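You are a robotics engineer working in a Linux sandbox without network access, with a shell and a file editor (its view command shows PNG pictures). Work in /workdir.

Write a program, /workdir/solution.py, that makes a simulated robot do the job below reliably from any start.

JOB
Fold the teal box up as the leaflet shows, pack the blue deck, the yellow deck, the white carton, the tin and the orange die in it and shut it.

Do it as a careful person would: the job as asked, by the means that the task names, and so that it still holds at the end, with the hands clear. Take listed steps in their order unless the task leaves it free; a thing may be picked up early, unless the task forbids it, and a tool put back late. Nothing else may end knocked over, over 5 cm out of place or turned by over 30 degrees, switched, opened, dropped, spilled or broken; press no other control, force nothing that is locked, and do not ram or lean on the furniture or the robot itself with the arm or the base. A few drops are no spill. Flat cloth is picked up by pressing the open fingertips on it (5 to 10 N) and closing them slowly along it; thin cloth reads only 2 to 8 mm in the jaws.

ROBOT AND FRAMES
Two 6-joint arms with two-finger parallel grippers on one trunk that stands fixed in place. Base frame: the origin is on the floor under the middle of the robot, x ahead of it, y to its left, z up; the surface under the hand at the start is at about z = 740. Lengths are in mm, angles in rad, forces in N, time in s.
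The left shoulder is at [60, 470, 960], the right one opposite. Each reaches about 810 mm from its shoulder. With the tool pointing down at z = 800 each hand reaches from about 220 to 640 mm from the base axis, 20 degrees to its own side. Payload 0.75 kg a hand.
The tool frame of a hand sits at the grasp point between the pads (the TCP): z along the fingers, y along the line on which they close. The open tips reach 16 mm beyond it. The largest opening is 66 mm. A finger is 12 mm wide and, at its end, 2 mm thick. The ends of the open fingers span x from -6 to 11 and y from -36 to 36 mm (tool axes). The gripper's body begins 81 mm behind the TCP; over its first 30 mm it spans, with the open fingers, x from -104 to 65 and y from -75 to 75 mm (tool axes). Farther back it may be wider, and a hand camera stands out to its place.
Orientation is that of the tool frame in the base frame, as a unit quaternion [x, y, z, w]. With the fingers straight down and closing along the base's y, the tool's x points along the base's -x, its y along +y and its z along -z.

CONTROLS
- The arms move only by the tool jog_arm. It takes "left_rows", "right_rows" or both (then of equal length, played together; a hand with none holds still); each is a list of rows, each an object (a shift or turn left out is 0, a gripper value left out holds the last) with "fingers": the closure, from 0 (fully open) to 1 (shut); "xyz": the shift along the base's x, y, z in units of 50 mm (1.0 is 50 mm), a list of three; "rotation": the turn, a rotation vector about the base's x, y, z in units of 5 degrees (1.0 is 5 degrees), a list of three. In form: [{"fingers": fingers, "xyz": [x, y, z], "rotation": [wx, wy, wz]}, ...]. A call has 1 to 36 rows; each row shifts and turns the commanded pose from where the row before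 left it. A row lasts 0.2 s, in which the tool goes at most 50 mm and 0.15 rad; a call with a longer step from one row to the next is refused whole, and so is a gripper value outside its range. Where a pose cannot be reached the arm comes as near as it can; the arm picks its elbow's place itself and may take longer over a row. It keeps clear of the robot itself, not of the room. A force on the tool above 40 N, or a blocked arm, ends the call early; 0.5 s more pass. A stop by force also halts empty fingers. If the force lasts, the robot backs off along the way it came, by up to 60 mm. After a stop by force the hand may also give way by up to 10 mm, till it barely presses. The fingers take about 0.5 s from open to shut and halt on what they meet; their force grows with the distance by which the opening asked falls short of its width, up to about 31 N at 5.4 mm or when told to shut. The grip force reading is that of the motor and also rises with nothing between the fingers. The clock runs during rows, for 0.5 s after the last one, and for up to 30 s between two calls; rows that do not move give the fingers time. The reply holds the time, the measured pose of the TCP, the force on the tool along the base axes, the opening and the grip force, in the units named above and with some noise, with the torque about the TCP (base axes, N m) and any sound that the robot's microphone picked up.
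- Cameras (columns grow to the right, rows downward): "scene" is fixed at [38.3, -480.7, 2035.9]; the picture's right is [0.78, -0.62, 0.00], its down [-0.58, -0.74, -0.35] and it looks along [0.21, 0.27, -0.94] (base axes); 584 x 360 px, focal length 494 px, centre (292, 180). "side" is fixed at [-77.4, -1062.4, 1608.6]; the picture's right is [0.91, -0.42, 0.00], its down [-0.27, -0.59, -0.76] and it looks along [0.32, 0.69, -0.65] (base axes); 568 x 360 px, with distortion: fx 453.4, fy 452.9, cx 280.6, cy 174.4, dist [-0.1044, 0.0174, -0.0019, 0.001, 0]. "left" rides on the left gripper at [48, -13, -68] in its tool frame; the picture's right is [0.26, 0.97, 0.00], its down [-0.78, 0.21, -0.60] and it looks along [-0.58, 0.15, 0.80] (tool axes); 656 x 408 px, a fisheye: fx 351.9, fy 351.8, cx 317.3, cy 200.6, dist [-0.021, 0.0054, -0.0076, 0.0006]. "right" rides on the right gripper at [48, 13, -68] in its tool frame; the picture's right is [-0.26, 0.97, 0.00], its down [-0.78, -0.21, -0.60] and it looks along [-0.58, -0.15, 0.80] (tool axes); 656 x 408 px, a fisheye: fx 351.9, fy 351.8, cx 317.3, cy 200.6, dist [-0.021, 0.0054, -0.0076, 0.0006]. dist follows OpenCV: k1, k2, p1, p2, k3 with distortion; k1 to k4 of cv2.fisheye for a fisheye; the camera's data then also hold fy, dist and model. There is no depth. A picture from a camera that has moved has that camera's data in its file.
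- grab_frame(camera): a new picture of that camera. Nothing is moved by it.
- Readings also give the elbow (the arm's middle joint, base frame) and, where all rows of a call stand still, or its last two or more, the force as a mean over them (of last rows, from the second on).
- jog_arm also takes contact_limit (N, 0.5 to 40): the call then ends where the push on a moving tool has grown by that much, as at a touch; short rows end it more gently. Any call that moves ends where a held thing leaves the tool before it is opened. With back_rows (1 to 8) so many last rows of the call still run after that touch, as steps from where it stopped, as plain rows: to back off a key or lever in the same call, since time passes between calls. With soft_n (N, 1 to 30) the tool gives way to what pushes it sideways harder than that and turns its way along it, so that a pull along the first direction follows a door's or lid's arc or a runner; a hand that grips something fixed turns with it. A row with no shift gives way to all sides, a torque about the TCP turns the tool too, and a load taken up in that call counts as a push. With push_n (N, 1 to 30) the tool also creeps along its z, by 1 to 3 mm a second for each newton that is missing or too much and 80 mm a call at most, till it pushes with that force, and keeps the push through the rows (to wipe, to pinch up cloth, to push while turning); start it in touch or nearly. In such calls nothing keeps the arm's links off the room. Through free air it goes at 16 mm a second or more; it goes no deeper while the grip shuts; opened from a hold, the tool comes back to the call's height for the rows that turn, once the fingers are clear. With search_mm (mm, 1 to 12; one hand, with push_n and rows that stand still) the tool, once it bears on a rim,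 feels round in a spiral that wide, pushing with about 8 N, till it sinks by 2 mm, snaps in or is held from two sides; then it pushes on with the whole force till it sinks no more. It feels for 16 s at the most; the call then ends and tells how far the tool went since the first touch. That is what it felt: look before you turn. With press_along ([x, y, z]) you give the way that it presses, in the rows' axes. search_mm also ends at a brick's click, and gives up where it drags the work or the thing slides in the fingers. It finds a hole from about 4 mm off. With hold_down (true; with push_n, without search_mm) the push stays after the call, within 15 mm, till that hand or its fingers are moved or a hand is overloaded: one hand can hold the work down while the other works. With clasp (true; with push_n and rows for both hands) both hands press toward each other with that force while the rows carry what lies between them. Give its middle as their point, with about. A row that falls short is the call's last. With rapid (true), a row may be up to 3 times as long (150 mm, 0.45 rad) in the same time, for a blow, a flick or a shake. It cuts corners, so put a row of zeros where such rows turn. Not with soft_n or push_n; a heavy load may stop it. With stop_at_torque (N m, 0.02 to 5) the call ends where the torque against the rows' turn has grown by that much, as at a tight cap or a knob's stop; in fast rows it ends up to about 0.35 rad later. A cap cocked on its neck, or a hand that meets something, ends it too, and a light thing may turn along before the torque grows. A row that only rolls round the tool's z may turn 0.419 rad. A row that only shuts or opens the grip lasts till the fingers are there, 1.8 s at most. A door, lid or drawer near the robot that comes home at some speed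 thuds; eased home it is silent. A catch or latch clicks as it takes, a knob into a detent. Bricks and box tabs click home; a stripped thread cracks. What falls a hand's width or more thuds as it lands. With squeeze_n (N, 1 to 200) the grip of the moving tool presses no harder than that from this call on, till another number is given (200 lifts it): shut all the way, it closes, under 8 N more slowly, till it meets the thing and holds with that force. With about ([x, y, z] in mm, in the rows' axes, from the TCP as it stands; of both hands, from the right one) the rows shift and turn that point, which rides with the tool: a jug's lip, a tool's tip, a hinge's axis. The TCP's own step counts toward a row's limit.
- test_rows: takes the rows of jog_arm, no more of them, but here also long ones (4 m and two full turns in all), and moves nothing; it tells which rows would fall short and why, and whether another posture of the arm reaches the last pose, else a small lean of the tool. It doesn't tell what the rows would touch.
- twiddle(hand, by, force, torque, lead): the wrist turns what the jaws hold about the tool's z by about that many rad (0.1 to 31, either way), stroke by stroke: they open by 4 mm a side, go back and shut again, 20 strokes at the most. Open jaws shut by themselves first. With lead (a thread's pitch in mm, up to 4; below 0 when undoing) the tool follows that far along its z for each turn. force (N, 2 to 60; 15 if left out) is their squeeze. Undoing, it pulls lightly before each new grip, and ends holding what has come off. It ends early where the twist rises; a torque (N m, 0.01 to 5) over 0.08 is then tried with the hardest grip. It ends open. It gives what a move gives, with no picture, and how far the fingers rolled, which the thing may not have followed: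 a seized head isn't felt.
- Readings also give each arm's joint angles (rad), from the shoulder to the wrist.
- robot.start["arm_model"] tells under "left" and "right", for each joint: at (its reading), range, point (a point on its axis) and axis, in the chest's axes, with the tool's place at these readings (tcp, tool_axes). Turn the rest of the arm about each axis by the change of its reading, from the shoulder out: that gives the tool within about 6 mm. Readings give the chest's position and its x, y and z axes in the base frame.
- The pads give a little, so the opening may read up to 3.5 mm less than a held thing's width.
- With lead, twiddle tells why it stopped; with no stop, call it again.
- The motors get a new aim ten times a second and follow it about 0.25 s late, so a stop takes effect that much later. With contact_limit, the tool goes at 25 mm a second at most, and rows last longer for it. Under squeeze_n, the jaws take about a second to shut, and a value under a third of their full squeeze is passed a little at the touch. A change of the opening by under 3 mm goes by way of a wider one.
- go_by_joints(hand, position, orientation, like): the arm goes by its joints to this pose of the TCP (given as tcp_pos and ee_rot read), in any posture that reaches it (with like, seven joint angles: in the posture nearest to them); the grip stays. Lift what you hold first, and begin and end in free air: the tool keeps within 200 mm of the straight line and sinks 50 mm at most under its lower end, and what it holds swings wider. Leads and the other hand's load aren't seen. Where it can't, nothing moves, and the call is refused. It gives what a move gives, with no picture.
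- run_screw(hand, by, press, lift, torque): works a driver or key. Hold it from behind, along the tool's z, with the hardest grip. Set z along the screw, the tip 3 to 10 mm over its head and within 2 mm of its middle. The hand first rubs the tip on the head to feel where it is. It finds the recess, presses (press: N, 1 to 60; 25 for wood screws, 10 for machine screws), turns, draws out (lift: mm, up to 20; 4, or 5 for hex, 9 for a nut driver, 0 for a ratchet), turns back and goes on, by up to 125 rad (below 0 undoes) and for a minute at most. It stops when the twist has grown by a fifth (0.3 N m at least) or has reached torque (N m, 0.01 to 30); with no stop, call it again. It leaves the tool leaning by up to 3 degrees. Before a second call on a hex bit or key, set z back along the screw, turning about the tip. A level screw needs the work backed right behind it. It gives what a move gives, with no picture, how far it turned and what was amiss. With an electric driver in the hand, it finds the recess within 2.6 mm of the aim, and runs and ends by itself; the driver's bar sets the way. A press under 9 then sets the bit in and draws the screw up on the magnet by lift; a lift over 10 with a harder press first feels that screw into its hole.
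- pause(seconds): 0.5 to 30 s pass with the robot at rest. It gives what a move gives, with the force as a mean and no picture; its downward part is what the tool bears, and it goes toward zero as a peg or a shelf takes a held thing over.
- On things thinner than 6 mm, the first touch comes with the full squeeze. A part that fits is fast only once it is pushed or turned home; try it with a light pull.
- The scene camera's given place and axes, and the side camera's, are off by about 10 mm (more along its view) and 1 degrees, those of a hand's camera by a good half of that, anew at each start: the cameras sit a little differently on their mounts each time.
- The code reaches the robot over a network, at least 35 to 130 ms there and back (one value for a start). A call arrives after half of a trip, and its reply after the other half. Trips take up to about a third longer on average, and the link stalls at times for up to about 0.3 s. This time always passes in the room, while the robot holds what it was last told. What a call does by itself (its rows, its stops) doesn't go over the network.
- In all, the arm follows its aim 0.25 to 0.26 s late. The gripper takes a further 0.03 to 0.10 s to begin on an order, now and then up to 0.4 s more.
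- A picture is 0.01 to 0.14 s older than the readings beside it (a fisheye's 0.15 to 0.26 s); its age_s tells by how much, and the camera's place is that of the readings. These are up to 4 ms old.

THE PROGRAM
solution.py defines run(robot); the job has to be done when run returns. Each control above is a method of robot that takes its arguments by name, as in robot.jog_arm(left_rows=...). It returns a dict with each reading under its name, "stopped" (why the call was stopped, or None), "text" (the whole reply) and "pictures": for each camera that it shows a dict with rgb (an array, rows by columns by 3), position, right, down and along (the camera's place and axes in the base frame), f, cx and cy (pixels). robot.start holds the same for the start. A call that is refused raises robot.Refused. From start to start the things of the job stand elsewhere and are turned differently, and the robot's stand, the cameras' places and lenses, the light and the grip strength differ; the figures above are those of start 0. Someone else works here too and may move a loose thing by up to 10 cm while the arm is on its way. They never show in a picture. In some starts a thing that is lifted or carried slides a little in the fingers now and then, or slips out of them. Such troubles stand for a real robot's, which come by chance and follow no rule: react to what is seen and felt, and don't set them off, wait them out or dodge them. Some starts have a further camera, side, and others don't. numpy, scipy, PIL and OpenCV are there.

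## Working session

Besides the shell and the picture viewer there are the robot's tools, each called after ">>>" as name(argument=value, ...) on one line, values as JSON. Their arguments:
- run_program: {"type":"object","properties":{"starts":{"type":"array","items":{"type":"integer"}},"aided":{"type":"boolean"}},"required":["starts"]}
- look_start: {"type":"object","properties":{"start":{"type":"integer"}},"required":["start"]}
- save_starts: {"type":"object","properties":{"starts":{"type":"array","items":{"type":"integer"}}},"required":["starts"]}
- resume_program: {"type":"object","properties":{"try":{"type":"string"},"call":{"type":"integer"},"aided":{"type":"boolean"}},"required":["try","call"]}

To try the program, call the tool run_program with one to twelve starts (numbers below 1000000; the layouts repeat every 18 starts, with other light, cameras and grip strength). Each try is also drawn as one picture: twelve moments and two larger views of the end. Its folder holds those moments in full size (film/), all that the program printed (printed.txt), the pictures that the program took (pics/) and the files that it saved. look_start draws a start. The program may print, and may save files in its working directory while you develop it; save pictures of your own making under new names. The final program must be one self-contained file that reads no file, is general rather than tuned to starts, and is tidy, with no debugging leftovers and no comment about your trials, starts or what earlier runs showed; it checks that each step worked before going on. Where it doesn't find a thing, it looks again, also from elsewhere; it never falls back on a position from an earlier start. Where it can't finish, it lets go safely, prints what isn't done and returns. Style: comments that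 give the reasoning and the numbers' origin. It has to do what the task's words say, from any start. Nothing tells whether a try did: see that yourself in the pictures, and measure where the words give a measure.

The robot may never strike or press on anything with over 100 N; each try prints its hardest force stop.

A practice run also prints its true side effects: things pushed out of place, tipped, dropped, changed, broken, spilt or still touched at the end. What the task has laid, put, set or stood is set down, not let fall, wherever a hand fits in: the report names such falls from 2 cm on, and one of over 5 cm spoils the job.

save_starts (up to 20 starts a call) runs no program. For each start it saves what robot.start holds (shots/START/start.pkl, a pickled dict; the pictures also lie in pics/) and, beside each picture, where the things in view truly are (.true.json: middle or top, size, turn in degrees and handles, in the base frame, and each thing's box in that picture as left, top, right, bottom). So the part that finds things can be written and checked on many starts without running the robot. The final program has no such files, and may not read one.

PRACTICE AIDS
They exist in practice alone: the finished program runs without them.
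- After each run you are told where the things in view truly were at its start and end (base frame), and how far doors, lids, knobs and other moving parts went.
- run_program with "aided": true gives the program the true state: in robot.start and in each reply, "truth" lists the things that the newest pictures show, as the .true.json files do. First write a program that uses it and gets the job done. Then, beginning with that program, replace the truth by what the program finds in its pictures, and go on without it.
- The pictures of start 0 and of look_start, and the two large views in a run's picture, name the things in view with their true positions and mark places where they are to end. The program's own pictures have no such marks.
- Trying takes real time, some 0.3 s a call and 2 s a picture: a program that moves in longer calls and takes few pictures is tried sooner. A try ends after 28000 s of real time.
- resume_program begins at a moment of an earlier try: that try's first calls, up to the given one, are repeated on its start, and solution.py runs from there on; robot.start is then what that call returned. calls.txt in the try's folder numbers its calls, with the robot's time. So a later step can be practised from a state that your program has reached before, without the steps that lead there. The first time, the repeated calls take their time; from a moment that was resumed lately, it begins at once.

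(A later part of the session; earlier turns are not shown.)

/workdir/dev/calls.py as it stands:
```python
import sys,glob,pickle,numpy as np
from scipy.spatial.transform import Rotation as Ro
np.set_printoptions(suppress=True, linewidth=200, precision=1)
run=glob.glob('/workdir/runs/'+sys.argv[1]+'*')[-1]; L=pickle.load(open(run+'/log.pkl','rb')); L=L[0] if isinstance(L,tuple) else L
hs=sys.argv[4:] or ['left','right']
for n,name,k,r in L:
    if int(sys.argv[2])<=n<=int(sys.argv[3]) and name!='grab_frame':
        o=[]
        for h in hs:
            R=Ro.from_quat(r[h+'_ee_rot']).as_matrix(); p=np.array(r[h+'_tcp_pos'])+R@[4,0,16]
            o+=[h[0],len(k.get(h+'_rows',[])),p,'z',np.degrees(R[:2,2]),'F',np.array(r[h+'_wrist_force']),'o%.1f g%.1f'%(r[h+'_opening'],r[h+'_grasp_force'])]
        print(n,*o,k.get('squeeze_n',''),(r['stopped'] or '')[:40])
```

```bash
cd /workdir; cat src/b_arm.py src/c_rig.py src/f_watch.py
```

```text
# ---------------------------------------------------------------- arms

TIP = vec(4.0, 0.0, 16.0)     # middle of the fingers' end edges in the tool frame
TIP_HALF = 5.3                # half the length of such an edge
OPEN = 66.0
# Per joint: the lag that friction leaves behind the command (rad), the droop for each
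# metre of the wrist's lever (rad), and the stiffness (N m per rad).
PLAY = vec(5.5, 11.3, 9.0, 3.5, 3.0, 7.0) * 1e-3
DROOP = vec(0.0, -0.045, -0.05, 0.0, 0.0, 0.0)
STIFF = vec(200.0, 270.0, 270.0, 100.0, 100.0, 50.0)


class Pose:
    """Where the fingertips are to go: place, axes, opening, push (N) and mm a row."""

    def __init__(self, p, R, opening=None, push=(0, 0, 0), step=30.0):
        self.p, self.R, self.opening = np.array(p, float), R, opening
        self.push, self.step = np.array(push, float), step

    def clears_stand(self):
        """Whether the gripper's body and the wrist keep off the robot's own stand."""
        corners = [(x, y * s, -97) for x, y in ((-104, 20), (-40, 75), (10, 75), (65, 25)) for s in (-1, 1)]
        body, wrist = self.p + np.array(corners) @ self.R.T, self.p - 216 * self.R[:, 2]
        return np.all((body[:, 0] > 186) | (body[:, 2] > 885)) and (wrist[0] > 198 or wrist[2] > 960)


class Arm:
    """One arm. Poses are those of the fingertips, and true ones as far as pictures tell."""

    def __init__(self, name, start):
        model = start["arm_model"][name]
        self.name = name
        self.joints = [i for i, (low, high) in enumerate(model["range"]) if high > low]
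        chest = np.array(start["chest position"], float)
        self.zero = np.array(model["at"])[self.joints]
        self.limits = np.array(model["range"])[self.joints]
        self.points = np.array(model["point"])[self.joints] + chest
        self.axes = np.array([unit(model["axis"][i]) for i in self.joints])
        self.R0 = Rotation.from_matrix(np.array(model["tool_axes"]).T).as_matrix()
        self.p0 = np.array(model["tcp"]) + chest + self.R0 @ TIP
        self.shoulder = self.points[1]
        self.offset = np.zeros(6)     # true joint angles less the read ones
        self.slack = np.zeros(6)      # where each joint's command stands within its play
        self.push = np.zeros(3)
        self.opening_asked = OPEN
        self.camera_at = self.camera_axes = None
        self.read(start)
        self.order = self.q - self.droop(self.q)

    def chain(self, q):
        """Place and axes of the fingertips, and each joint's place and axis."""
        R, t = np.eye(3), np.zeros(3)
        axes, points = np.empty((6, 3)), np.empty((6, 3))
        for i in range(6):
            axes[i], points[i] = R @ self.axes[i], R @ self.points[i] + t
            R = R @ exp_rot(self.axes[i] * (q[i] - self.zero[i]))
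            t = points[i] - R @ self.points[i]
        return R @ self.p0 + t, R @ self.R0, points, axes

    def fk(self, q):
        """Place and axes of the fingertips, and the Jacobian (mm and rad for each rad)."""
        p, R, points, axes = self.chain(q)
        return p, R, np.vstack([np.cross(axes, p - points).T, axes.T])

    def balls(self):
        """Centres and radii of balls that hold the arm."""
        p, R, points, _ = self.chain(self.true_q)
        hand = [((0, s * (self.opening / 2 + d / 4), -d), 9 + d / 3) for s in (1, -1) for d in (0, 10, 25, 45, 70)]
        hand += [((x, y, -112), 38) for x, y in ((-80, 0), (-40, 0), (0, 0), (45, 0), (0, 50), (0, -50))]
        links = np.linspace([points[1], points[2], p - 216 * R[:, 2]], [points[2], p - 216 * R[:, 2], p - 130 * R[:, 2]], 9)
        return [(p + R @ c, r) for c, r in hand] + [(c, 65) for c in links.reshape(-1, 3)]

    def ik(self, p, R, q):
        """Joint angles near q for a pose, or None where it is out of reach."""
        q = np.array(q, float)
        for _ in range(60):
            p1, R1, J = self.fk(q)
            e = np.r_[p - p1, 200 * log_rot(R @ R1.T)]
            if np.abs(e).max() < 0.01:
                return q
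            J[3:] *= 200
            d = np.linalg.solve(J.T @ J + 9 * np.eye(6), J.T @ e)
            q += d * min(1.0, 0.4 / np.abs(d).max())
        return None

    def droop(self, q):
        p, R, J = self.fk(q)
        return DROOP * (J[2] - np.cross(J[3:].T, 216 * R[:, 2])[:, 2]) / 1000

    def read(self, reply):
        n = self.name
        self.read_R = Rotation.from_quat(reply[n + "_ee_rot"]).as_matrix()
        self.read_tcp = np.array(reply[n + "_tcp_pos"], float)
        q = np.array(reply[n + "_joint angles"])[self.joints]
        fine = self.ik(self.read_tcp + self.read_R @ TIP, self.read_R, q)
        self.q = q if fine is None else fine
        self.opening = reply[n + "_opening"]
        self.force = np.array(reply[n + "_wrist_force"], float)
        self.grip = reply[n + "_grasp_force"]

    @property
    def step(self):
        """What the arm was last told."""
        return self.order, self.slack, self.opening_asked, self.push

    @step.setter
    def step(self, step):
        self.order, self.slack, self.opening_asked, self.push = step

    @property
    def true_q(self):
        return self.q + self.offset

    @property
    def p(self):
        return self.fk(self.true_q)[0]

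    @property
    def R(self):
        return self.fk(self.true_q)[1]

    def give(self, q, push):
        """How far the command has to lie beyond q for the fingertips to push so."""
        return self.fk(q)[2][:3].T @ push / 1000 / STIFF

    def plan(self, poses, begin=None, q=None, margin=0.0):
        """Per row: the joints' command, their slack, the opening and the push."""
        if q is None:
            q = self.true_q if begin is None else self.ik(begin.p, begin.R, self.true_q)
        if q is None:
            raise Failed(f"the {self.name} arm can't reach {begin.p.round()}")
        p, R, _ = self.fk(q)
        slack, opening, push, steps = self.slack, self.opening_asked, self.push, []
        for to in poses:
            w = log_rot(to.R @ R.T)
            wanted = opening if to.opening is None else to.opening
            # The TCP and the wrist sweep farther than the tips in a turn.
            n = int(np.ceil(max(np.linalg.norm(to.p - p) / to.step, 1,
                                np.linalg.norm(w) / min(0.11, 0.02 * to.step))))
            for s in np.arange(1, n + 1) / n:
                q1 = self.ik(p + s * (to.p - p), exp_rot(s * w) @ R, q)
                if q1 is None or not self.within(q1 - self.offset, margin):
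                    raise Failed(f"the {self.name} arm can't reach {to.p.round()}")
                # A joint that reverses first has to cross its play.
                slack = np.clip(slack + 8 * (q1 - q), -PLAY, PLAY)
                q, f = q1, push + s * (to.push - push)
                order = q - self.offset - self.droop(q) + slack + self.give(q, f)
                steps.append((order, slack, opening + s * (wanted - opening), f))
            p, R, opening, push = to.p, to.R, wanted, to.push
        return steps

    def split(self, steps):
        """The same way with no row over the robot's limits of 50 mm and 0.15 rad."""
        short, before = [], self.order
        for order, *others in steps:
            (p, R, _), (p1, R1, _) = self.fk(before), self.fk(order)
            n = int(max(np.linalg.norm(p1 - R1 @ TIP - p + R @ TIP) / 48, np.linalg.norm(log_rot(R1 @ R.T)) / 0.145)) + 1
            short += [(before + (order - before) * (k + 1) / n, *others) for k in range(n)]
            before = order
        return short

    def postures(self, pose):
        """The joint angles, with the elbow up and the wrist not flipped, that reach a pose."""
        d = pose.p - self.shoulder
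        for roll in (-2.0, 0.0, 2.0):
            q = self.ik(pose.p, pose.R, np.r_[self.heading(d), 0.3, 1.4, 0.0, 1.4, roll])
            if q is not None and abs(q[3]) < 1.9:
                q[5] = wrap(q[5], 2 * np.pi)
                if self.within(q - self.offset):
                    return q
        return None

    def raised(self, q, z):
        """The posture with the tips brought up to z, or as far toward it as the arm allows."""
        p, R, _ = self.fk(q)
        for rise in np.linspace(0, z - p[2], 7)[1:] if z > p[2] else ():
            q1 = self.ik(p + rise * EZ, R, q)
            if q1 is None or not self.within(q1 - self.offset, 0.08):
                break
            q = q1
        return q

    def heading(self, d):
        ahead = self.p0 - self.shoulder
        return self.zero[0] + self.axes[0, 2] * wrap(np.arctan2(d[1], d[0]) - np.arctan2(ahead[1], ahead[0]), 2 * np.pi)

    def reaches(self, poses, margin=0.02):
        """Whether the arm can get to the first pose and go on from there through the others."""
        q = self.postures(poses[0])
        try:
            return (q is not None and all(p.clears_stand() for p in poses)
                    and bool(self.plan([Pose(p.p, p.R, step=60) for p in poses], q=q, margin=margin)))
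        except Failed:
            return False

    def within(self, q, margin=0.0):
        """Whether the elbow and the wrist are well bent, and no joint is at its end."""
        return q[2] > 0.4 + 2 * margin and q[4] > 0.17 + margin and np.all(
            (q > self.limits[:, 0] + 0.04 + margin) & (q < self.limits[:, 1] - 0.04 - margin))

    def rows(self, steps):
        p, R, _ = self.fk(self.order)
        rows = []
        for order, _, opening, _ in steps:
            p1, R1, _ = self.fk(order)
            rows.append({"xyz": (((p1 - R1 @ TIP) - (p - R @ TIP)) / 50).tolist(),
                         "rotation": (np.degrees(log_rot(R1 @ R.T)) / 5).tolist(),
                         "fingers": float(np.clip(1 - opening / OPEN, 0, 1))})
            p, R = p1, R1
        return rows

    def halt(self):
        """After a stop the command stands where it just holds the arm."""
        self.step = self.q - self.droop(self.true_q), np.zeros(6), self.opening_asked, np.zeros(3)

    def settle(self, gain=0.8):
        """In free air the joints tell where the command must stand. Rows are steps from there."""
        self.order = self.order + gain * (self.q - self.droop(self.true_q) + self.slack + self.give(self.true_q, self.push) - self.order)


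class Rig:
    """The robot: both arms and the cameras."""

    def __init__(self, robot):
        self.robot = robot
        self.arms = {h: Arm(h, robot.start) for h in HANDS}
        self.scene_shift = np.zeros(6)
        self.clicks = 0
        for h, arm in self.arms.items():
            view = View(h, robot.start["pictures"][h])
            arm.camera_at = arm.read_R.T @ (view.pos - arm.read_tcp) - TIP
            arm.camera_axes = view.R @ arm.read_R
            calibrate_mount(arm, view)

    def call(self, name, **args):
        reply = getattr(self.robot, name)(**args)
        if "left_tcp_pos" in reply:
            for arm in self.arms.values():
                arm.read(reply)
        self.clicks += reply["text"].partition("heard:")[2].partition("\n")[0].count("click")
        return reply

    def play(self, plans, loaded=False, **options):
        """Runs planned rows (hand -> steps). Returns why the robot stopped, if it did. Card that
        leaves the fingers ends a call too; the rows then go on, unless the hand is loaded."""
        for _ in range(40):
            plans = {h: self.arms[h].split(steps) for h, steps in plans.items()}
            count = max(len(steps) for steps in plans.values())
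            plans = {h: steps + steps[-1:] * (count - len(steps)) for h, steps in plans.items()}
            rows = {h + "_rows": self.arms[h].rows(steps[:36]) for h, steps in plans.items()}
            reply = self.call("jog_arm", **rows, **options)
            why = reply["stopped"] or ("fell short" if "short" in reply["text"] else None)
            for h, steps in plans.items():
                self.arms[h].step = steps[:36][-1]
            done = 36
            if why:
                # A stop takes the push off both hands. One that held the work down has to do so again.
                holds = {h: [arm.step] for h, arm in self.arms.items() if h not in plans and arm.push.any()}
                for arm in self.arms.values():
                    arm.halt()
                if loaded or "held thing" not in why:
                    if holds:
                        self.play(holds)
                    return why
                done = min(int(re.search(r"row (\d+)", why + " row 1").group(1)), count - 1)
                plans.update({h: steps * count for h, steps in holds.items()})
            if done >= count:
                return None
            plans = {h: steps[done:] for h, steps in plans.items()}
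        raise Failed("the arms are stopped again and again")

    def move(self, hand, poses, begin=None, rest=1, **options):
        steps = self.arms[hand].plan(poses, begin)
        return self.play({hand: steps + steps[-1:] * rest}, **options)

    def go(self, hand, poses, within=None):
        """A move through free air, corrected till the fingertips are so near their aim."""
        arm = self.arms[hand]
        self.move(hand, poses)
        arm.settle()
        end = poses[-1]
        for _ in range(4 if within else 0):
            if np.linalg.norm(arm.p - end.p) < within:
                break
            # The joints' friction acts alike only when the hand comes in the same way again.
            self.move(hand, [Pose(end.p + 12 * unit(poses[-2].p - end.p), end.R, step=12), end])
            arm.settle(1.0)

    def travel(self, hand, poses, clear=75.0, within=None):
        """Goes to the first pose by way of the joints, with the tips so far over the table, and
        then on through the others."""
        arm, first = self.arms[hand], poses[0]
        a, b = arm.true_q, arm.postures(first)
        if b is None:
            raise Failed(f"the {hand} arm can't reach {first.p.round()}")
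        count = int(np.abs(b - a).max() / 0.3) + 1
        way = []
        for s in np.arange(count + 1) / count:
            p, R, _ = arm.fk(arm.raised(a + s * (b - a), TABLE + clear))
            way.append(Pose(p, R, first.opening if s else None, step=45))
        self.go(hand, way + poses, within)

    def look(self, name):
        view = View(name, self.call("grab_frame", camera=name)["pictures"][name])
        if name in HANDS:
            arm = self.arms[name]
            view.tips, view.tool, view.opening = arm.p, arm.R, arm.opening
            view.pos, view.R = arm.p + arm.R @ arm.camera_at, arm.camera_axes @ arm.R.T
        else:
            view.move(self.scene_shift)
        view.balls = [ball for hand, arm in self.arms.items() if hand != name for ball in arm.balls()]
        return view


def finger_edges(opening, side):
    """Outline of a finger's end as its camera sees it (from the tips, tool axes): a point on
    the outer edge, the two corners of the end, a point on the inner edge."""
    y = opening / 2
    return np.array([[8.0, y + 8.5, -13.0], [5.3, y, 0], [-5.2, y, 0], [-8.4, y, -15.0]]) * [1, side, 1]


def calibrate_mount(arm, view):
    """The camera sits some mm off on its mount: its place follows from the fingertips."""
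    light = np.minimum(view.rgb.max(2), 110).astype(float)
    starts, ends, signs = [], [], []
    for side in (-1, 1):
        edge = finger_edges(arm.opening, side)
        for a, b in zip(edge[:-1], edge[1:]):
            for s in np.linspace(0.15, 0.85, 10):
                starts.append(a + s * (b - a))
                ends.append(starts[-1] + unit(b - a))
                signs.append(-side)

    def seen(at):
        a, b = (view.pixels((np.array(p) - at) @ arm.camera_axes.T) for p in (starts, ends))
        d = (b - a) / np.linalg.norm(b - a, axis=1)[:, None]
        return a, np.column_stack([d[:, 1], -d[:, 0]]) * np.array(signs)[:, None]

    blurred = cv2.GaussianBlur(light, (0, 0), 2)
    best, top = None, -np.inf
    for shift in np.mgrid[-12:12.1:1, -12:12.1:1, -9:9.1:3].reshape(3, -1).T:
        uv, n = seen(arm.camera_at + shift)
        score = np.nansum(np.minimum(sample(blurred, uv + 3 * n) - sample(blurred, uv - 3 * n), 40))
        if score > top:
            best, top = arm.camera_at + shift, score
    for reach in (7, 4, 3):
        uv, n = seen(best)
        steps = np.arange(-reach, reach + 0.1, 0.5)
        profile = np.nan_to_num(sample(light, uv[:, None] + n[:, None] * steps[:, None]))
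        at, height, _ = peak(gaussian_filter1d(profile, 2, axis=1, order=1), steps)
        ok, found = height > 2, uv + n * at[:, None]
        fit = least_squares(lambda x: ((seen(x)[0] - found) * n).sum(1)[ok], best, loss="cauchy")
        best = fit.x
    arm.camera_at = best


# ---------------------------------------------------------------- keeping track

class Thing:
    """One of the things to pack. It is gripped across its size[0]."""

    def __init__(self, name, size, period, slot, slide, colour):
        self.name, self.size, self.period, self.slot, self.slide = name, vec(*size), period, slot, slide
        self.colour = colour
        self.foot, self.yaw = None, 0.0

    @property
    def round(self):
        return self.period < 90

    def yaws(self):
        return self.yaw + np.arange(0, 360, self.period)

    def corners(self, foot, yaw):
        if not self.round:
            return block(foot[:2], self.size, yaw, foot[2])
        return np.array([foot + vec(cosd(a) / 2, sind(a) / 2, z) * self.size for a in range(0, 360, 15) for z in (0, 1)])


def things():
    return [Thing("blue deck", (53, 73, 19), 180, (36, -36), 14, lambda g, b: [(b > 0.22) & (b - 0.45 * g > 0.13) & (g > 0.1)]),
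            Thing("yellow deck", (53, 73, 19), 180, (-36, -36), 14, lambda g, b: [(b < pale) & (g > -0.27) for pale in (-0.5, -0.38)]),
            Thing("white carton", (42, 56, 26), 180, (47, 31), 6, lambda g, b: [(abs(g - 0.02) < 0.19) & (abs(b - 0.04) < 0.19)]),
            Thing("tin", (47, 47, 24), 30, (-45, 29), 8, lambda g, b: [(g > 0.15) & (b < pale) for pale in (-0.2, -0.1)]),
            Thing("orange die", (25, 25, 25), 90, (2, 26), 6, lambda g, b: [(g < -0.35) & (b < -0.33), (g < -0.08) & (b < -0.1)])]


SIDE = {"left": 1, "right": -1}
# Fingertips (from the blank's middle), the fingers' direction and their closing line.
STANCES = {"left": [((0, 170, 170), (0, -0.45, -1), (1, 0, 0)), ((-60, 130, 150), (0.4, -0.5, -1), (0, 1, 0)),
                    ((30, 150, 200), (0.4, -0.7, -1), (0.5, 1, 0)), ((-70, 120, 130), (0.15, -0.75, -1), (0, 1, 0))],
           "right": [((0, -60, 150), (-0.5, 0, -1), (0, 1, 0)), ((-40, 0, 130), (0, -0.4, -1), (-1, 0.3, 0)),
                     ((60, -20, 130), (0.1, -0.3, -1), (-1, 0, 0)), ((0, -120, 150), (0, 0.1, -1), (-1, 0, 0)),
                     ((-60, -170, 130), (0, 0.7, -1), (0, 1, 0))]}


class Watch:
    """What the robot knows about the box and the table, and its ways of finding it out."""

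    def __init__(self, rig):
        self.rig, self.left, self.right = rig, rig.arms["left"], rig.arms["right"]
        self.box, self.doubt = Box(400, -170, 0), dict.fromkeys(CREASES, 0.3)
        self.things = things()
        self.otherwise = self.sight = self.board = self.board_edge = self.table_edge = None

    def go(self, hand, poses, within=None):
        """Travels over the walls, and with the right hand also over the raised lid."""
        high = hand == "right" and self.box.angle["back"] > 10
        self.rig.travel(hand, poses, 230 if high else 80, within)

    def park(self, hand):
        pose = Pose((300, 580 * SIDE[hand], 980), tool(-EZ, EY), OPEN)
        if np.linalg.norm(self.rig.arms[hand].p - pose.p) > 30:
            self.go(hand, [pose])

    def spread(self, shift, yaw, height=2.5, lean=0.5):
        return np.r_[shift, shift, yaw, height, lean, lean, [self.doubt[name] for name in CREASES]]

    def calibrate(self):
        """Both hands look at the flat blank from several sides."""
        self.park("right")
        self.park("left")
        for _ in range(3):
            scene = Sight(self.rig.look("scene"))
            self.box = self.box.moved(*search_box(scene, self.box, range(-180, 180, 4))[0])
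            sightings, worst = [], np.inf
            for hand, arm in self.rig.arms.items():
                for at, along, across in STANCES[hand]:
                    p = vec(self.box.x, self.box.y, TABLE) + at
                    poses = [Pose(p + s * (arm.shoulder - p), tool(along, across), OPEN) for s in np.arange(0, 0.4, 0.04)]
                    for pose in [pose for pose in poses if arm.reaches([pose], 0.08)][:1]:
                        self.go(hand, [pose])
                        new = all(s.arm is not arm for s in sightings)
                        fit = BoxFit(Sight(self.rig.look(hand)), self.box, self.spread(*((25, 5, 12, 3) if new else (10, 3, 8, 2)))).solve()
                        if fit.good:
                            sightings.append(Sighting(arm, fit))
                            place, worst = calibrate_joints([self.left, self.right], sightings, self.box.place)
                            self.box = self.box.moved(*place)
                self.park(hand)
            dbg('cal', len(sightings), '%.1f' % worst)
            if worst < 12 and all(sum(s.arm is arm for s in sightings) > 2 for arm in self.rig.arms.values()):
                self.align_scene()
                return self.map_table()
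        raise Failed("the blank can't be seen well")

    def align_scene(self):
        """Sets the scene camera right by the blank."""
        view = self.rig.look("scene")
        fit = BoxFit(Sight(view), self.box, self.spread(20, 2, 0.1, 0.01)).solve()
        if fit.good:
            seen = fit.box(fit.x)
            self.rig.scene_shift = np.r_[0, 0, np.radians(self.box.yaw - seen.yaw), self.box.at(*seen.local(view.pos)) - view.pos]
        dbg('scene %.2f' % fit.share)

    def map_board(self):
        self.park("right")
        self.park("left")
        self.sight = Sight(self.rig.look("scene"))
        self.board = find_board(self.sight)
        self.board_edge = self.board[:, 1].min()
        dbg('board', self.board.mean(0), '%.0f' % self.board_edge)

    def map_table(self):
        """Finds the board, the things on it and the table's edge."""
        self.map_board()
        self.table_edge = table_edge(self.sight)
        for thing in self.things:
            thing.foot = np.r_[self.board.mean(0), TABLE + BOARD]
            self.locate(thing, 170)
        dbg('edge', self.table_edge)

    def expect(self, bent, otherwise=None):
        """Notes what a step should have done to the creases, as name -> (angle, doubt), and
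        the angles to which they spring back where it has failed."""
        self.box = self.box.bent({name: angle for name, (angle, _) in bent.items()})
        self.doubt.update({name: doubt for name, (_, doubt) in bent.items()})
        self.otherwise = otherwise

    def see(self, hand, moved=(4, 1.5), hints=()):
        """Measures the box from where the hand is, given by how much it may have shifted and
        turned. Tells whether the picture showed it, with all creases that were in doubt."""
        self.sight = Sight(self.rig.look(hand))
        boxes = [self.box] + ([self.box.bent(self.otherwise)] if self.otherwise else [])
        fit = self.fit = max((BoxFit(self.sight, box, self.spread(*moved)).solve(hints) for box in boxes), key=lambda f: f.worth)
        if not fit.good or fit.doubt[6:].max() > 9:
            return False
        self.box, self.otherwise = fit.box(fit.x), None
        self.doubt = {name: min(self.doubt[name], max(doubt, 2.5), 5) for name, doubt in zip(CREASES, fit.doubt[6:])}
        return True

    def viewpoints(self, hand, target, distance):
        """Poses that put the target just beyond the fingertips in the hand's picture."""
        arm = self.rig.arms[hand]
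        for swing, lean in ((0, 20), (0, 35), (50, 25), (-50, 25), (0, 50), (50, 45), (-50, 45)):
            away = unit((target - arm.shoulder) * [1, 1, 0])
            ray = sind(lean) * away - cosd(lean) * EZ
            R = tool(ray, turn(EZ, 90 + swing) @ away) @ turn(EY, 17)
            pose = Pose(target - distance * ray - R @ arm.camera_at, R, OPEN)
            if arm.reaches([pose], 0.08):
                yield pose

    def survey(self, hand, target=(0, 0, 20), moved=(20, 8)):
        """Measures the box from high up; failing that, from elsewhere, and with the scene camera's help."""
        hints = []
        for k in range(5):
            around = self.box.moved(*hints[0]) if hints else self.box
            poses = list(self.viewpoints(hand, around.at(*target), 330))
            if poses:
                self.go(hand, [poses[k % len(poses)]])
            if self.see(hand, moved, hints):
                return
            moved = 40, 15
            hints = [search_box(Sight(self.rig.look("scene")), self.box, self.box.yaw + np.arange(-48, 49, 4))[0]]
        raise Failed("the box can't be seen well")

    def approach(self, hand, hover, target=(0, 0, 20)):
        """Goes to the pose hover() over the work and measures the box from there: what the hand
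        sees itself is free of its arm's errors. Starts again where the box had been moved."""
        for _ in range(3):
            self.go(hand, [hover()])
            before = self.box
            if not self.see(hand, (6, 2.5)):
                self.survey(hand, target)
                self.go(hand, [hover()])
            if self.box.off(before) < 20:
                return

    def ground(self, place):
        """The height of what a thing at this place stands on."""
        if np.all(np.abs(self.box.local([*place[:2], 0])[:2]) < (SIDE_X, END_Y)):
            return TABLE + CARD
        return TABLE + BOARD * (cv2.pointPolygonTest(self.board, tuple(place[:2]), True) > -3)

    def locate(self, thing, reach):
        """Looks for a thing in the last picture, so far round its last place."""
        place, share = search_thing(self.sight, thing, thing.foot, reach, self.table_edge)
        foot = np.r_[place[:2], self.ground(place)]
        if foot[2] != thing.foot[2]:
            place, share = search_thing(self.sight, thing, foot, 20, self.table_edge)
        self.share = share
        if share > 0.5:
            thing.foot, thing.yaw = np.r_[place[:2], foot[2]], place[2]
        return share > 0.5

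    def hunt(self, thing):
        """Looks for a thing from high up: at its last place, in the box, and round the board."""
        middle = self.board.mean(0)
        for place in (thing.foot[:2], self.box.place[:2], *(self.board + middle) / 2, *(1.4 * self.board - 0.4 * middle)):
            for pose in list(self.viewpoints("left", np.r_[place, TABLE], 330))[:1]:
                self.go("left", [pose])
                self.sight = Sight(self.rig.look("left"))
                if self.locate(thing, 400):
                    return
        self.park("left")
        self.sight = Sight(self.rig.look("scene"))
        if not self.locate(thing, 500):
            raise Failed(f"the {thing.name} can't be found")
```

```bash
cd /workdir; cat src/d_box.py; sed -n '/^class Plan/,$p' src/e_see.py; cat dev/ed.py; cat dev/mockall.sh
```

```text
# ---------------------------------------------------------------- the box

CARD = 2.5                    # the card's thickness
MID = TABLE + CARD / 2
SIDE_X, END_Y, WALL = 96.5, 81.5, 43.0     # the floor's half sizes, and the walls' height
EAR_Y, TOP_Y, INNER_Y, LID_Y, FLAP_Y, WING_X = 78.3, 124.5, 131.5, -124.6, -277.6, 92.0


def _mirrored(half):
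    return half + [(-x, y) for x, y in reversed(half)]


def _panels():
    """name -> (parent, point on the crease, its axis, outline), as the blank lies flat. The
    box's x runs across it, its y toward the wall that rolls over. A positive angle folds up."""
    panels = {
        "floor": (None, None, None, _mirrored([(SIDE_X, END_Y), (SIDE_X, -END_Y)])),
        "front": ("floor", (0, END_Y), EX, _mirrored([(97.5, TOP_Y), (97.5, END_Y)])),
        "top": ("front", (0, TOP_Y), EX, _mirrored([(93.7, INNER_Y), (93.7, TOP_Y)])),
        "inner": ("top", (0, INNER_Y), EX, _mirrored([(90.4, 171), (93.7, INNER_Y)])),
        "back": ("floor", (0, -END_Y), -EX, _mirrored([(97.5, -END_Y), (97.5, LID_Y)])),
        "lid": ("back", (0, LID_Y), -EX, _mirrored([(WING_X, LID_Y), (WING_X, FLAP_Y)])),
        "flap": ("lid", (0, FLAP_Y), -EX, _mirrored([(87.8, FLAP_Y), (76.2, -311.7)])),
    }
    for s in (1, -1):
        def flip(outline):
            return [(s * x, y) for x, y in outline][::s]
        panels[f"side{s}"] = ("floor", (s * SIDE_X, 0), -s * EY, flip(
            [(SIDE_X, EAR_Y), (139.5, EAR_Y), (139.5, -EAR_Y), (SIDE_X, -EAR_Y)]))
        panels[f"front ear{s}"] = (f"side{s}", (0, EAR_Y), EX, flip(
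            [(99.3, 132.8), (126.8, 132.8), (137.4, 113.6), (137.4, EAR_Y), (99.3, EAR_Y)]))
        panels[f"back ear{s}"] = (f"side{s}", (0, -EAR_Y), -EX, flip(
            [(99.3, -EAR_Y), (137.8, -EAR_Y), (137.8, -106.3), (128.2, -125.3), (99.3, -125.3)]))
        panels[f"wing{s}"] = ("lid", (s * WING_X, 0), -s * EY, flip(
            [(WING_X, -129), (105, -134), (118, -148.5), (128.1, -168), (128.1, -256.5), (WING_X, -269.6)]))
    return panels


PANELS = _panels()


class Box:
    """The box's place on the table and the angles of its creases (degrees)."""

    def __init__(self, x, y, yaw):
        self.x, self.y, self.yaw = x, y, yaw
        self.angle = {name: 0.0 for name in PANELS}

    @property
    def place(self):
        return vec(self.x, self.y, self.yaw)

    @property
    def R(self):
        return turn(EZ, self.yaw)

    def at(self, x, y, z=0.0):
        """World place of a point given in the box's axes, z from the table."""
        return self.R @ vec(x, y, z) + [self.x, self.y, TABLE]

    def local(self, p):
        return (np.asarray(p) - [self.x, self.y, TABLE]) @ self.R

    def frames(self):
        """Each panel's turn and shift from the flat blank into the world."""
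        out = {}
        for name, (parent, point, axis, _) in PANELS.items():
            if parent is None:
                out[name] = (self.R, vec(self.x, self.y, MID))
            else:
                R, t = out[parent]
                R1, c = R @ turn(axis, self.angle[name]), vec(*point, 0)
                out[name] = (R1, t + R @ c - R1 @ c)
        return out

    def bent(self, angles):
        other = Box(self.x, self.y, self.yaw)
        other.angle = {**self.angle, **angles}
        return other

    def moved(self, x, y, yaw):
        return Box(x, y, yaw).bent(self.angle)

    def toward(self, other, share):
        return self.moved(*(self.place + share * (other.place - self.place)))

    def off(self, other):
        """How far the walls lie from those of another box, at the most."""
        return np.hypot(self.x - other.x, self.y - other.y) + 2.2 * abs(wrap(self.yaw - other.yaw))

    def holding(self, name, x, y, along, side, opening=0.0, step=5.0):
        """Fingers that lie along a panel, their tips at (x, y) of the flat blank."""
        R, t = self.frames()[name]
        return Pose(R @ vec(x, y, 0) + t, tool(R @ vec(*along, 0), side * R[:, 2]), opening, step=step)
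class Plan:
    """A picture drawn onto a level plane, in square cells."""

    def __init__(self, sight, low, high, cell, z=TABLE):
        self.sight, self.low, self.cell, self.z = sight, vec(*low), cell, z
        self.places = np.moveaxis(np.mgrid[low[0]:high[0]:cell, low[1]:high[1]:cell], 0, 2)
        points = np.insert(self.places.astype(float), 2, z, axis=2)
        self.uv = sight.view.project(points.reshape(-1, 3)).reshape(self.places.shape)
        self.known = ~sight.at(sight.hidden, self.uv, True)

    def of(self, image):
        return (self.sight.at(image, self.uv) * self.known).astype(np.float32)

    def stencil(self, shapes, centre, size):
        """The cells that these convex shapes cover as the camera sees them."""
        eye, mask = self.sight.view.pos, np.zeros((2 * size + 1,) * 2, np.uint8)
        for corners in shapes:
            flat = eye + (corners - eye) * ((self.z - eye[2]) / np.minimum(corners[:, 2:] - eye[2], -20))
            cells = (flat[:, :2] - centre) / self.cell + size
            cv2.fillConvexPoly(mask, cv2.convexHull((16 * cells[:, ::-1]).astype(np.int32)), 1, shift=4)
        return mask

    def search(self, evidence, centre, radius, shapes, yaws, band, reach=np.inf):
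        """The place and yaw at which shapes(yaw), drawn about the centre, cover the most evidence
        and have the least in a band round them. Also gives the share of the best that could be."""
        size, best = int((radius + band) / self.cell), (-np.inf,)
        padded, afar = np.pad(evidence, size), np.linalg.norm(self.places - centre, axis=2) > reach
        for yaw in yaws:
            inside = self.stencil(shapes(yaw), centre, size)
            weights = 1.7 * inside.astype(np.float32) - 0.7 * grown(inside, int(band / self.cell))
            scores = cv2.matchTemplate(padded, weights.astype(np.float32), cv2.TM_CCORR) - 1e6 * afar
            cell = np.unravel_index(scores.argmax(), scores.shape)
            best = max(best, (scores.max(), scores.max() / np.abs(weights).sum(), *self.places[cell], yaw))
        return vec(*best[2:]), best[1]


WORKSPACE = (150, -720), (760, 560)
BOARD = 9.0     # its thickness


def search_box(sight, box, yaws, area=WORKSPACE):
    """Where the box with its present folds best covers what is teal."""
    plan = Plan(sight, *area, 4)

    def shapes(yaw):
        frames = Box(box.x, box.y, yaw).bent(box.angle).frames()
        return [np.pad(PANELS[name][3], ((0, 0), (0, 1))) @ R.T + t for name, (R, t) in frames.items()]
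    return plan.search(plan.of(2.0 * sight.teal - 1), vec(box.x, box.y), 340, shapes, yaws, 20)


def block(centre, size, yaw, foot):
    """The corners of an upright block."""
    corners = np.mgrid[-0.5:1, -0.5:1, 0:2].reshape(3, -1).T * size
    return corners @ turn(EZ, yaw).T + vec(*centre, foot)


def maroon(sight):
    return (sight.green < -0.22) & (sight.green > -0.58) & (sight.blue - 0.6 * sight.green > 0.03)


def wooden(sight):
    return (sight.green < -0.05) & (sight.green > -0.38) & (sight.blue < -0.14) & (sight.blue > -0.52)


def find_board(sight):
    """The corners of the board: the largest maroon patch, and its bare rim of 4 mm."""
    plan = Plan(sight, *WORKSPACE, 2, TABLE + BOARD)
    patches = outlines(opened(plan.of(maroon(sight)), 3))
    if not patches:
        raise Failed("the board can't be seen")
    centre, size, yaw = cv2.minAreaRect(max(patches, key=cv2.contourArea))
    return (plan.low + plan.cell * cv2.boxPoints((centre, np.add(size, 4), yaw))[:, ::-1]).astype(np.float32)


def table_edge(sight):
    """The x at which, seen from the robot, the grey floor gives way to the wood."""
    plan = Plan(sight, (150, -480), (360, 300), 4)
    wood = plan.of((sight.blue < -0.14) | sight.teal | maroon(sight)).sum(1) / (plan.known.sum(1) + 1)
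    return 150 + 4 * np.argmin(np.cumsum(wood - 0.5))


def search_thing(sight, thing, foot, reach, table_edge):
    """Where within reach of a foot point a thing's shape fits its colour best, with bare board,
    table or card round it. Gives x, y and yaw, and the share of the best score that could be."""
    owns, bare = thing.colour(sight.green, sight.blue), maroon(sight) | wooden(sight) | sight.teal
    yaws = [thing.yaw] if thing.round else np.arange(0, thing.period, 10)
    # The shape as seen depends on the place, so the search is done over, more and more finely.
    for reach, cell, turns in ((reach, 2.0, (-8, -4, 0, 4, 8)), (15, 1.0, (-2, -1, 0, 1, 2)), (4, 0.8, ())):
        plan = Plan(sight, foot[:2] - reach - 120, foot[:2] + reach + 120, cell, foot[2] + thing.size[2])
        evidence = -plan.of(bare)
        # Filling each patch covers the print on it. Larger patches are the tubs or the leaflet.
        on_table = plan.places[..., 0] > table_edge + 20
        for patch in (patch for own in owns for patch in outlines(opened(plan.of(own) * on_table, 1))):
            if cell * max(cv2.minAreaRect(patch)[1]) < np.linalg.norm(thing.size) + 25:
                cv2.fillConvexPoly(evidence, cv2.convexHull(patch), 1.0)
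        place, share = plan.search(evidence, foot[:2], 70, lambda yaw: [thing.corners(foot, yaw)], yaws, 6, reach)
        foot, yaws = np.r_[place[:2], foot[2]], yaws if thing.round else place[2] + np.array(turns)
    return place, share
def sub(path,a,b,n=1):
    s=open(path).read(); assert s.count(a)>=1,(path,a); open(path,'w').write(s.replace(a,b,n))
def between(path,a,b,new):
    s=open(path).read(); i=s.index(a); j=s.index(b,i) if b else len(s); open(path,'w').write(s[:i]+new+s[j:])
A,B,C,D,E,W,G,J=['/workdir/src/'+n+'.py' for n in 'a_base b_arm c_rig d_box e_see f_watch g_fold h_job'.split()]
#!/bin/bash
for s in ${@:-$(seq 0 17)}; do echo $s; done | xargs -P2 -I{} sh -c 'echo {} $(OMP_NUM_THREADS=1 python3 /workdir/dev/mock.py {} 2>&1 | grep -E "mock ok|noview|Error|Failed|, in " | tail -4 | sed "s/.*line //; s/sol.//" | tr "\n" " " | cut -c1-220)' | sort -n
```

```bash
cd /workdir; sed -n '/== raise_lid/,/== wings/p' runs/069_start10/trace.txt | cut -c1-200; for s in 2 3 5 7 8 9 12 13 15; do echo "-- $s"; sed -n '/== raise_lid/,/== wings/p' runs/069_start$s/trace.txt | grep -o "w[+-]=[0-9]*" | tr '\n' ' '; echo; done
```

```text
== raise_lid 271 t=870
[277r 77,-114,154 o2 F3,3,0 | 397,-102,1 P=-6 L=10 w+=127 ]
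[281r -8,-190,305 o66 SEE 0.83/666 dz-2 e8,3,0 | 396,-101,0 P=-1 ]
  !! 285 row 5 (right): held thing left tool
[287r 67,-192,104 o14 F4,-1,2 | 385,-105,-5 L=6 w+=75 ]
[291r -6,-190,305 o66 SEE 0.82/667 dz-2 e8,3,0 | 392,-100,0 ]
  !! 294 row 6 (right): held thing left tool
[297r 69,-191,106 o14 F2,-1,3 | 382,-105,-6 ]
[301r -9,-187,305 o66 SEE 0.82/693 dz-1 e8,4,0 | 390,-102,0 ]
[306r 69,-190,108 o14 F2,-1,2 | 380,-106,-5 ]
[310r -5,-191,308 o66 SEE 0.82/668 dz-2 e8,2,0 | 387,-98,0 ]
[317r -82,-116,155 o2 F1,-1,0 | 388,-97,0 w-=128 P=-13 L=-1 ]
[321r -85,-193,307 o66 SEE 0.78/1157 dz-1 e9,3,0 | 388,-100,0 ]
  !! 325 row 8 (right): held thing left tool
  !! 326 row 3 (right): held thing left tool
  !! 327 row 2 (right): held thing left tool
  !! 328 row 2 (right): held thing left tool
[330r -69,-189,100 o16 F-3,0,4 | 394,-98,2 w-=145 P=1 L=4 ]
[334r -85,-193,306 o66 SEE 0.81/1371 dz-1 e9,2,0 | 390,-99,0 ]
== wings 334 t=1069
-- 2
w+=127 w+=154 w-=128 w-=158 
-- 3
w+=128 w+=154 w-=127 w-=156 
-- 5
w+=128 w+=141 w+=132 w+=148 w-=126 w-=150 
-- 7
w+=127 w+=72 w+=140 w+=102 w-=124 w-=159 
-- 8
w+=127 w+=158 w-=128 w-=158 
-- 9
w+=128 w+=152 w-=127 w-=161 
-- 12
w+=127 w+=146 w-=126 w-=160 
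-- 13
w+=127 w+=138 w+=153 w-=127 w-=158 
-- 15
w+=128 w+=133 w+=136 w+=144 w-=129 w-=153 
```

```bash
cd /workdir; cat dev/pic.py; python3 dev/calls.py 069_start10 282 288; echo; sed -n '/== raise_lid/,/== wings/p' runs/069_start2/trace.txt | cut -c1-200;  sed -n '/== raise_lid/,/== wings/p' runs/069_start7/trace.txt | cut -c1-200; sed -n '/== raise_lid/,/== wings/p' runs/069_start5/trace.txt | cut -c1-200; python3 dev/pic.py 069_start10 277 281 287 297
```

```text
# pic.py run callno... : pictures taken at those calls
import sys,glob,cv2,numpy as np,os,pickle
ims=[]
for a in sys.argv[1:]:
    if 'start' in a:
        run=glob.glob('/workdir/runs/'+a)[0]; log,views=pickle.load(open(run+'/log.pkl','rb'))
        fs=sorted(glob.glob(run+'/pics/*.png'),key=lambda f:int(os.path.basename(f).split('_')[0])); fs=[f for f in fs if '/000_' not in f]
        fs=fs[len(fs)-len(views):]; continue
    i=min(range(len(views)),key=lambda i:abs(views[i]['n']-int(a))); f=fs[i]
    im=cv2.imread(f)
    if 'left' in f or 'right' in f: im=cv2.rotate(im,cv2.ROTATE_180)
    im=(255*(im/255.)**0.75).astype(np.uint8)
    im=cv2.resize(im,(656,408),interpolation=cv2.INTER_CUBIC); cv2.putText(im,run[-10:]+' '+str(views[i]['n']),(4,18),0,.6,(0,255,255),2); ims.append(im)
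cols=min(3 if len(ims)!=4 else 2,len(ims))
while len(ims)%cols: ims.append(ims[0]*0)
g=np.vstack([np.hstack(ims[i:i+cols]) for i in range(0,len(ims),cols)])
if g.shape[1]>1600: g=cv2.resize(g,None,fx=1600/g.shape[1],fy=1600/g.shape[1],interpolation=cv2.INTER_AREA)
cv2.imwrite('/tmp/a.png',g)
282 l 0 [355.3 -20.8 758.6] z [ 7.3 -2.4] F [ 1.5 -0.8 13.9] o8.2 g33.4 r 28 [ 484.8 -280.9  845.7] z [-11.1  44.6] F [-1.7 -0.2  2. ] o65.5 g0.0  
283 l 0 [355.3 -20.8 758.6] z [ 7.3 -2.4] F [ 1.1 -1.6 13.4] o8.2 g32.7 r 5 [ 487.6 -282.8  848.8] z [-10.4  44.7] F [-0.4  0.3  1. ] o65.5 g0.1  
284 l 0 [355.3 -20.6 758.5] z [ 7.3 -2.4] F [ 2.  -1.3 14.1] o8.2 g33.0 r 8 [ 475.2 -277.8  850.6] z [-11.1  44.5] F [ 2.2 -1.3 -0.7] o49.5 g32.8 200 
285 l 0 [354.3 -20.9 758.5] z [ 7.3 -2.5] F [-1.1  1.2  0.8] o8.3 g32.8 r 28 [ 475.6 -279.9  852.9] z [-11.4  43.7] F [ 0.8  0.2 -0.3] o16.8 g0.4  stopped in row 5 (right hand): the held 
286 l 24 [351.6 -21.3 758.3] z [ 7.4 -2.2] F [ 0.5 -1.6 12.6] o9.0 g33.4 r 24 [ 461.9 -291.8  843.9] z [-12.9  39. ] F [ 3.7 -1.   2.4] o13.5 g0.2  
288 l 0 [351.1 -20.8 757.8] z [ 7.4 -1.9] F [-0.1 -0.7 14.1] o8.6 g33.1 r 15 [ 458.2 -347.1  923.9] z [-14.2  38.5] F [ 0.   0.1 -2.1] o56.1 g0.0  

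== raise_lid 235 t=750
[241r 78,-113,157 o2 F1,1,2 | 400,-106,1 L=9 w+=127 ]
[245r -8,-193,297 o66 SEE 0.80/606 dz-2 e7,-2,-1 | 397,-103,0 ]
  !! 248 row 14 (right): held thing left tool
[250r 64,-192,100 o16 F1,-1,2 | 396,-105,-1 L=4 w+=154 ]
[254r -9,-189,296 o64 SEE 0.79/628 dz-2 e6,0,0 | 398,-109,-1 ]
[261r -80,-115,156 o2 F0,0,-1 | 400,-109,0 P=-13 w-=128 L=1 ]
[265r -83,-198,299 o66 SEE 0.78/1071 dz-0 e6,-1,-1 | 399,-108,0 ]
[270r -65,-187,103 o14 F0,0,2 | 400,-104,2 P=1 w-=158 ]
[274r -84,-194,299 o66 SEE 0.76/1258 dz-0 e6,-1,0 | 399,-109,0 ]
== wings 274 t=886
== raise_lid 274 t=842
[281r 76,-112,158 o2 F1,2,1 | 401,-90,2 L=10 w+=127 ]
[285r -15,-196,306 o66 SEE 0.91/643 dz-1 e5,-7,-2 | 399,-88,1 ]
[290r 70,-193,105 o14 F3,-1,1 | 389,-91,-4 L=5 w+=72 ]
[294r -7,-191,308 o66 SEE 0.88/605 dz-1 e5,-5,-1 | 396,-93,0 ]
  !! 298 row 11 (right): held thing left tool
[300r 69,-194,102 o15 F2,-1,2 | 393,-94,-1 w+=140 ]
[304r -8,-196,306 o64 SEE 0.91/610 dz-1 e6,-7,-1 | 392,-90,-1 ]
  !! 311 row 6 (right): held thing left tool
[313r 69,-194,102 o14 F3,-1,2 | 384,-93,-4 w+=102 ]
[317r -15,-192,305 o66 SEE 0.90/640 dz-0 e5,-7,-1 | 391,-91,0 ]
[324r -86,-120,151 o3 F-1,-3,0 | 395,-87,-2 w-=124 P=-10 L=-23 ]
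[328r -94,-197,306 o66 SEE 0.77/973 dz0 e4,-8,-1 | 396,-92,1 ]
  !! 332 row 9 (right): held thing left tool
[334r -67,-205,81 o14 F-3,-1,3 | 399,-91,2 w-=159 P=1 L=-7 ]
[338r -93,-199,307 o64 SEE 0.83/1306 dz0 e5,-8,-1 | 398,-92,1 ]
== wings 338 t=1046
== raise_lid 250 t=791
[256r 78,-113,155 o2 F3,3,0 | 403,-104,1 L=9 w+=128 ]
[260r -10,-188,296 o66 SEE 0.85/621 dz-1 e3,2,0 | 402,-109,1 ]
  !! 264 row 9 (right): held thing left tool
[266r 68,-193,102 o15 F3,-1,2 | 398,-111,-2 L=2 w+=141 ]
[270r -4,-188,296 o66 SEE 0.86/624 dz-1 e5,0,-1 | 400,-106,0 ]
  !! 274 row 6 (right): held thing left tool
  !! 275 row 2 (right): held thing left tool
  !! 276 row 8 (right): held thing left tool
[278r 70,-197,100 o14 F5,-2,3 | 395,-109,-3 w+=132 ]
[282r -9,-191,295 o64 SEE 0.85/633 dz-1 e5,1,0 | 400,-105,0 ]
  !! 286 row 8 (right): held thing left tool
  !! 287 row 2 (right): held thing left tool
  !! 288 row 2 (right): held thing left tool
  !! 289 row 2 (right): held thing left tool
[291r 66,-193,102 o12 F2,-1,3 | 396,-108,-2 T=83 w+=148 ]
[295r -5,-189,295 o66 SEE 0.88/626 dz-1 e5,1,-1 | 398,-105,0 I=98 ]
[302r -83,-118,153 o2 F-1,-2,-2 | 399,-103,0 w-=126 P=-13 L=-6 ]
[306r -83,-191,296 o66 SEE 0.77/1014 dz0 e5,0,0 B-6 | 398,-108,0 B=39 ]
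  !! 313 row 8 (right): held thing left tool
  !! 314 row 4 (right): held thing left tool
[316r -68,-196,92 o14 F-3,-1,2 | 403,-105,3 w-=150 P=1 L=-1 ]
[320r -87,-196,297 o66 SEE 0.77/1304 dz-0 e5,-2,-1 | 400,-103,1 ]
== wings 320 t=1000
```

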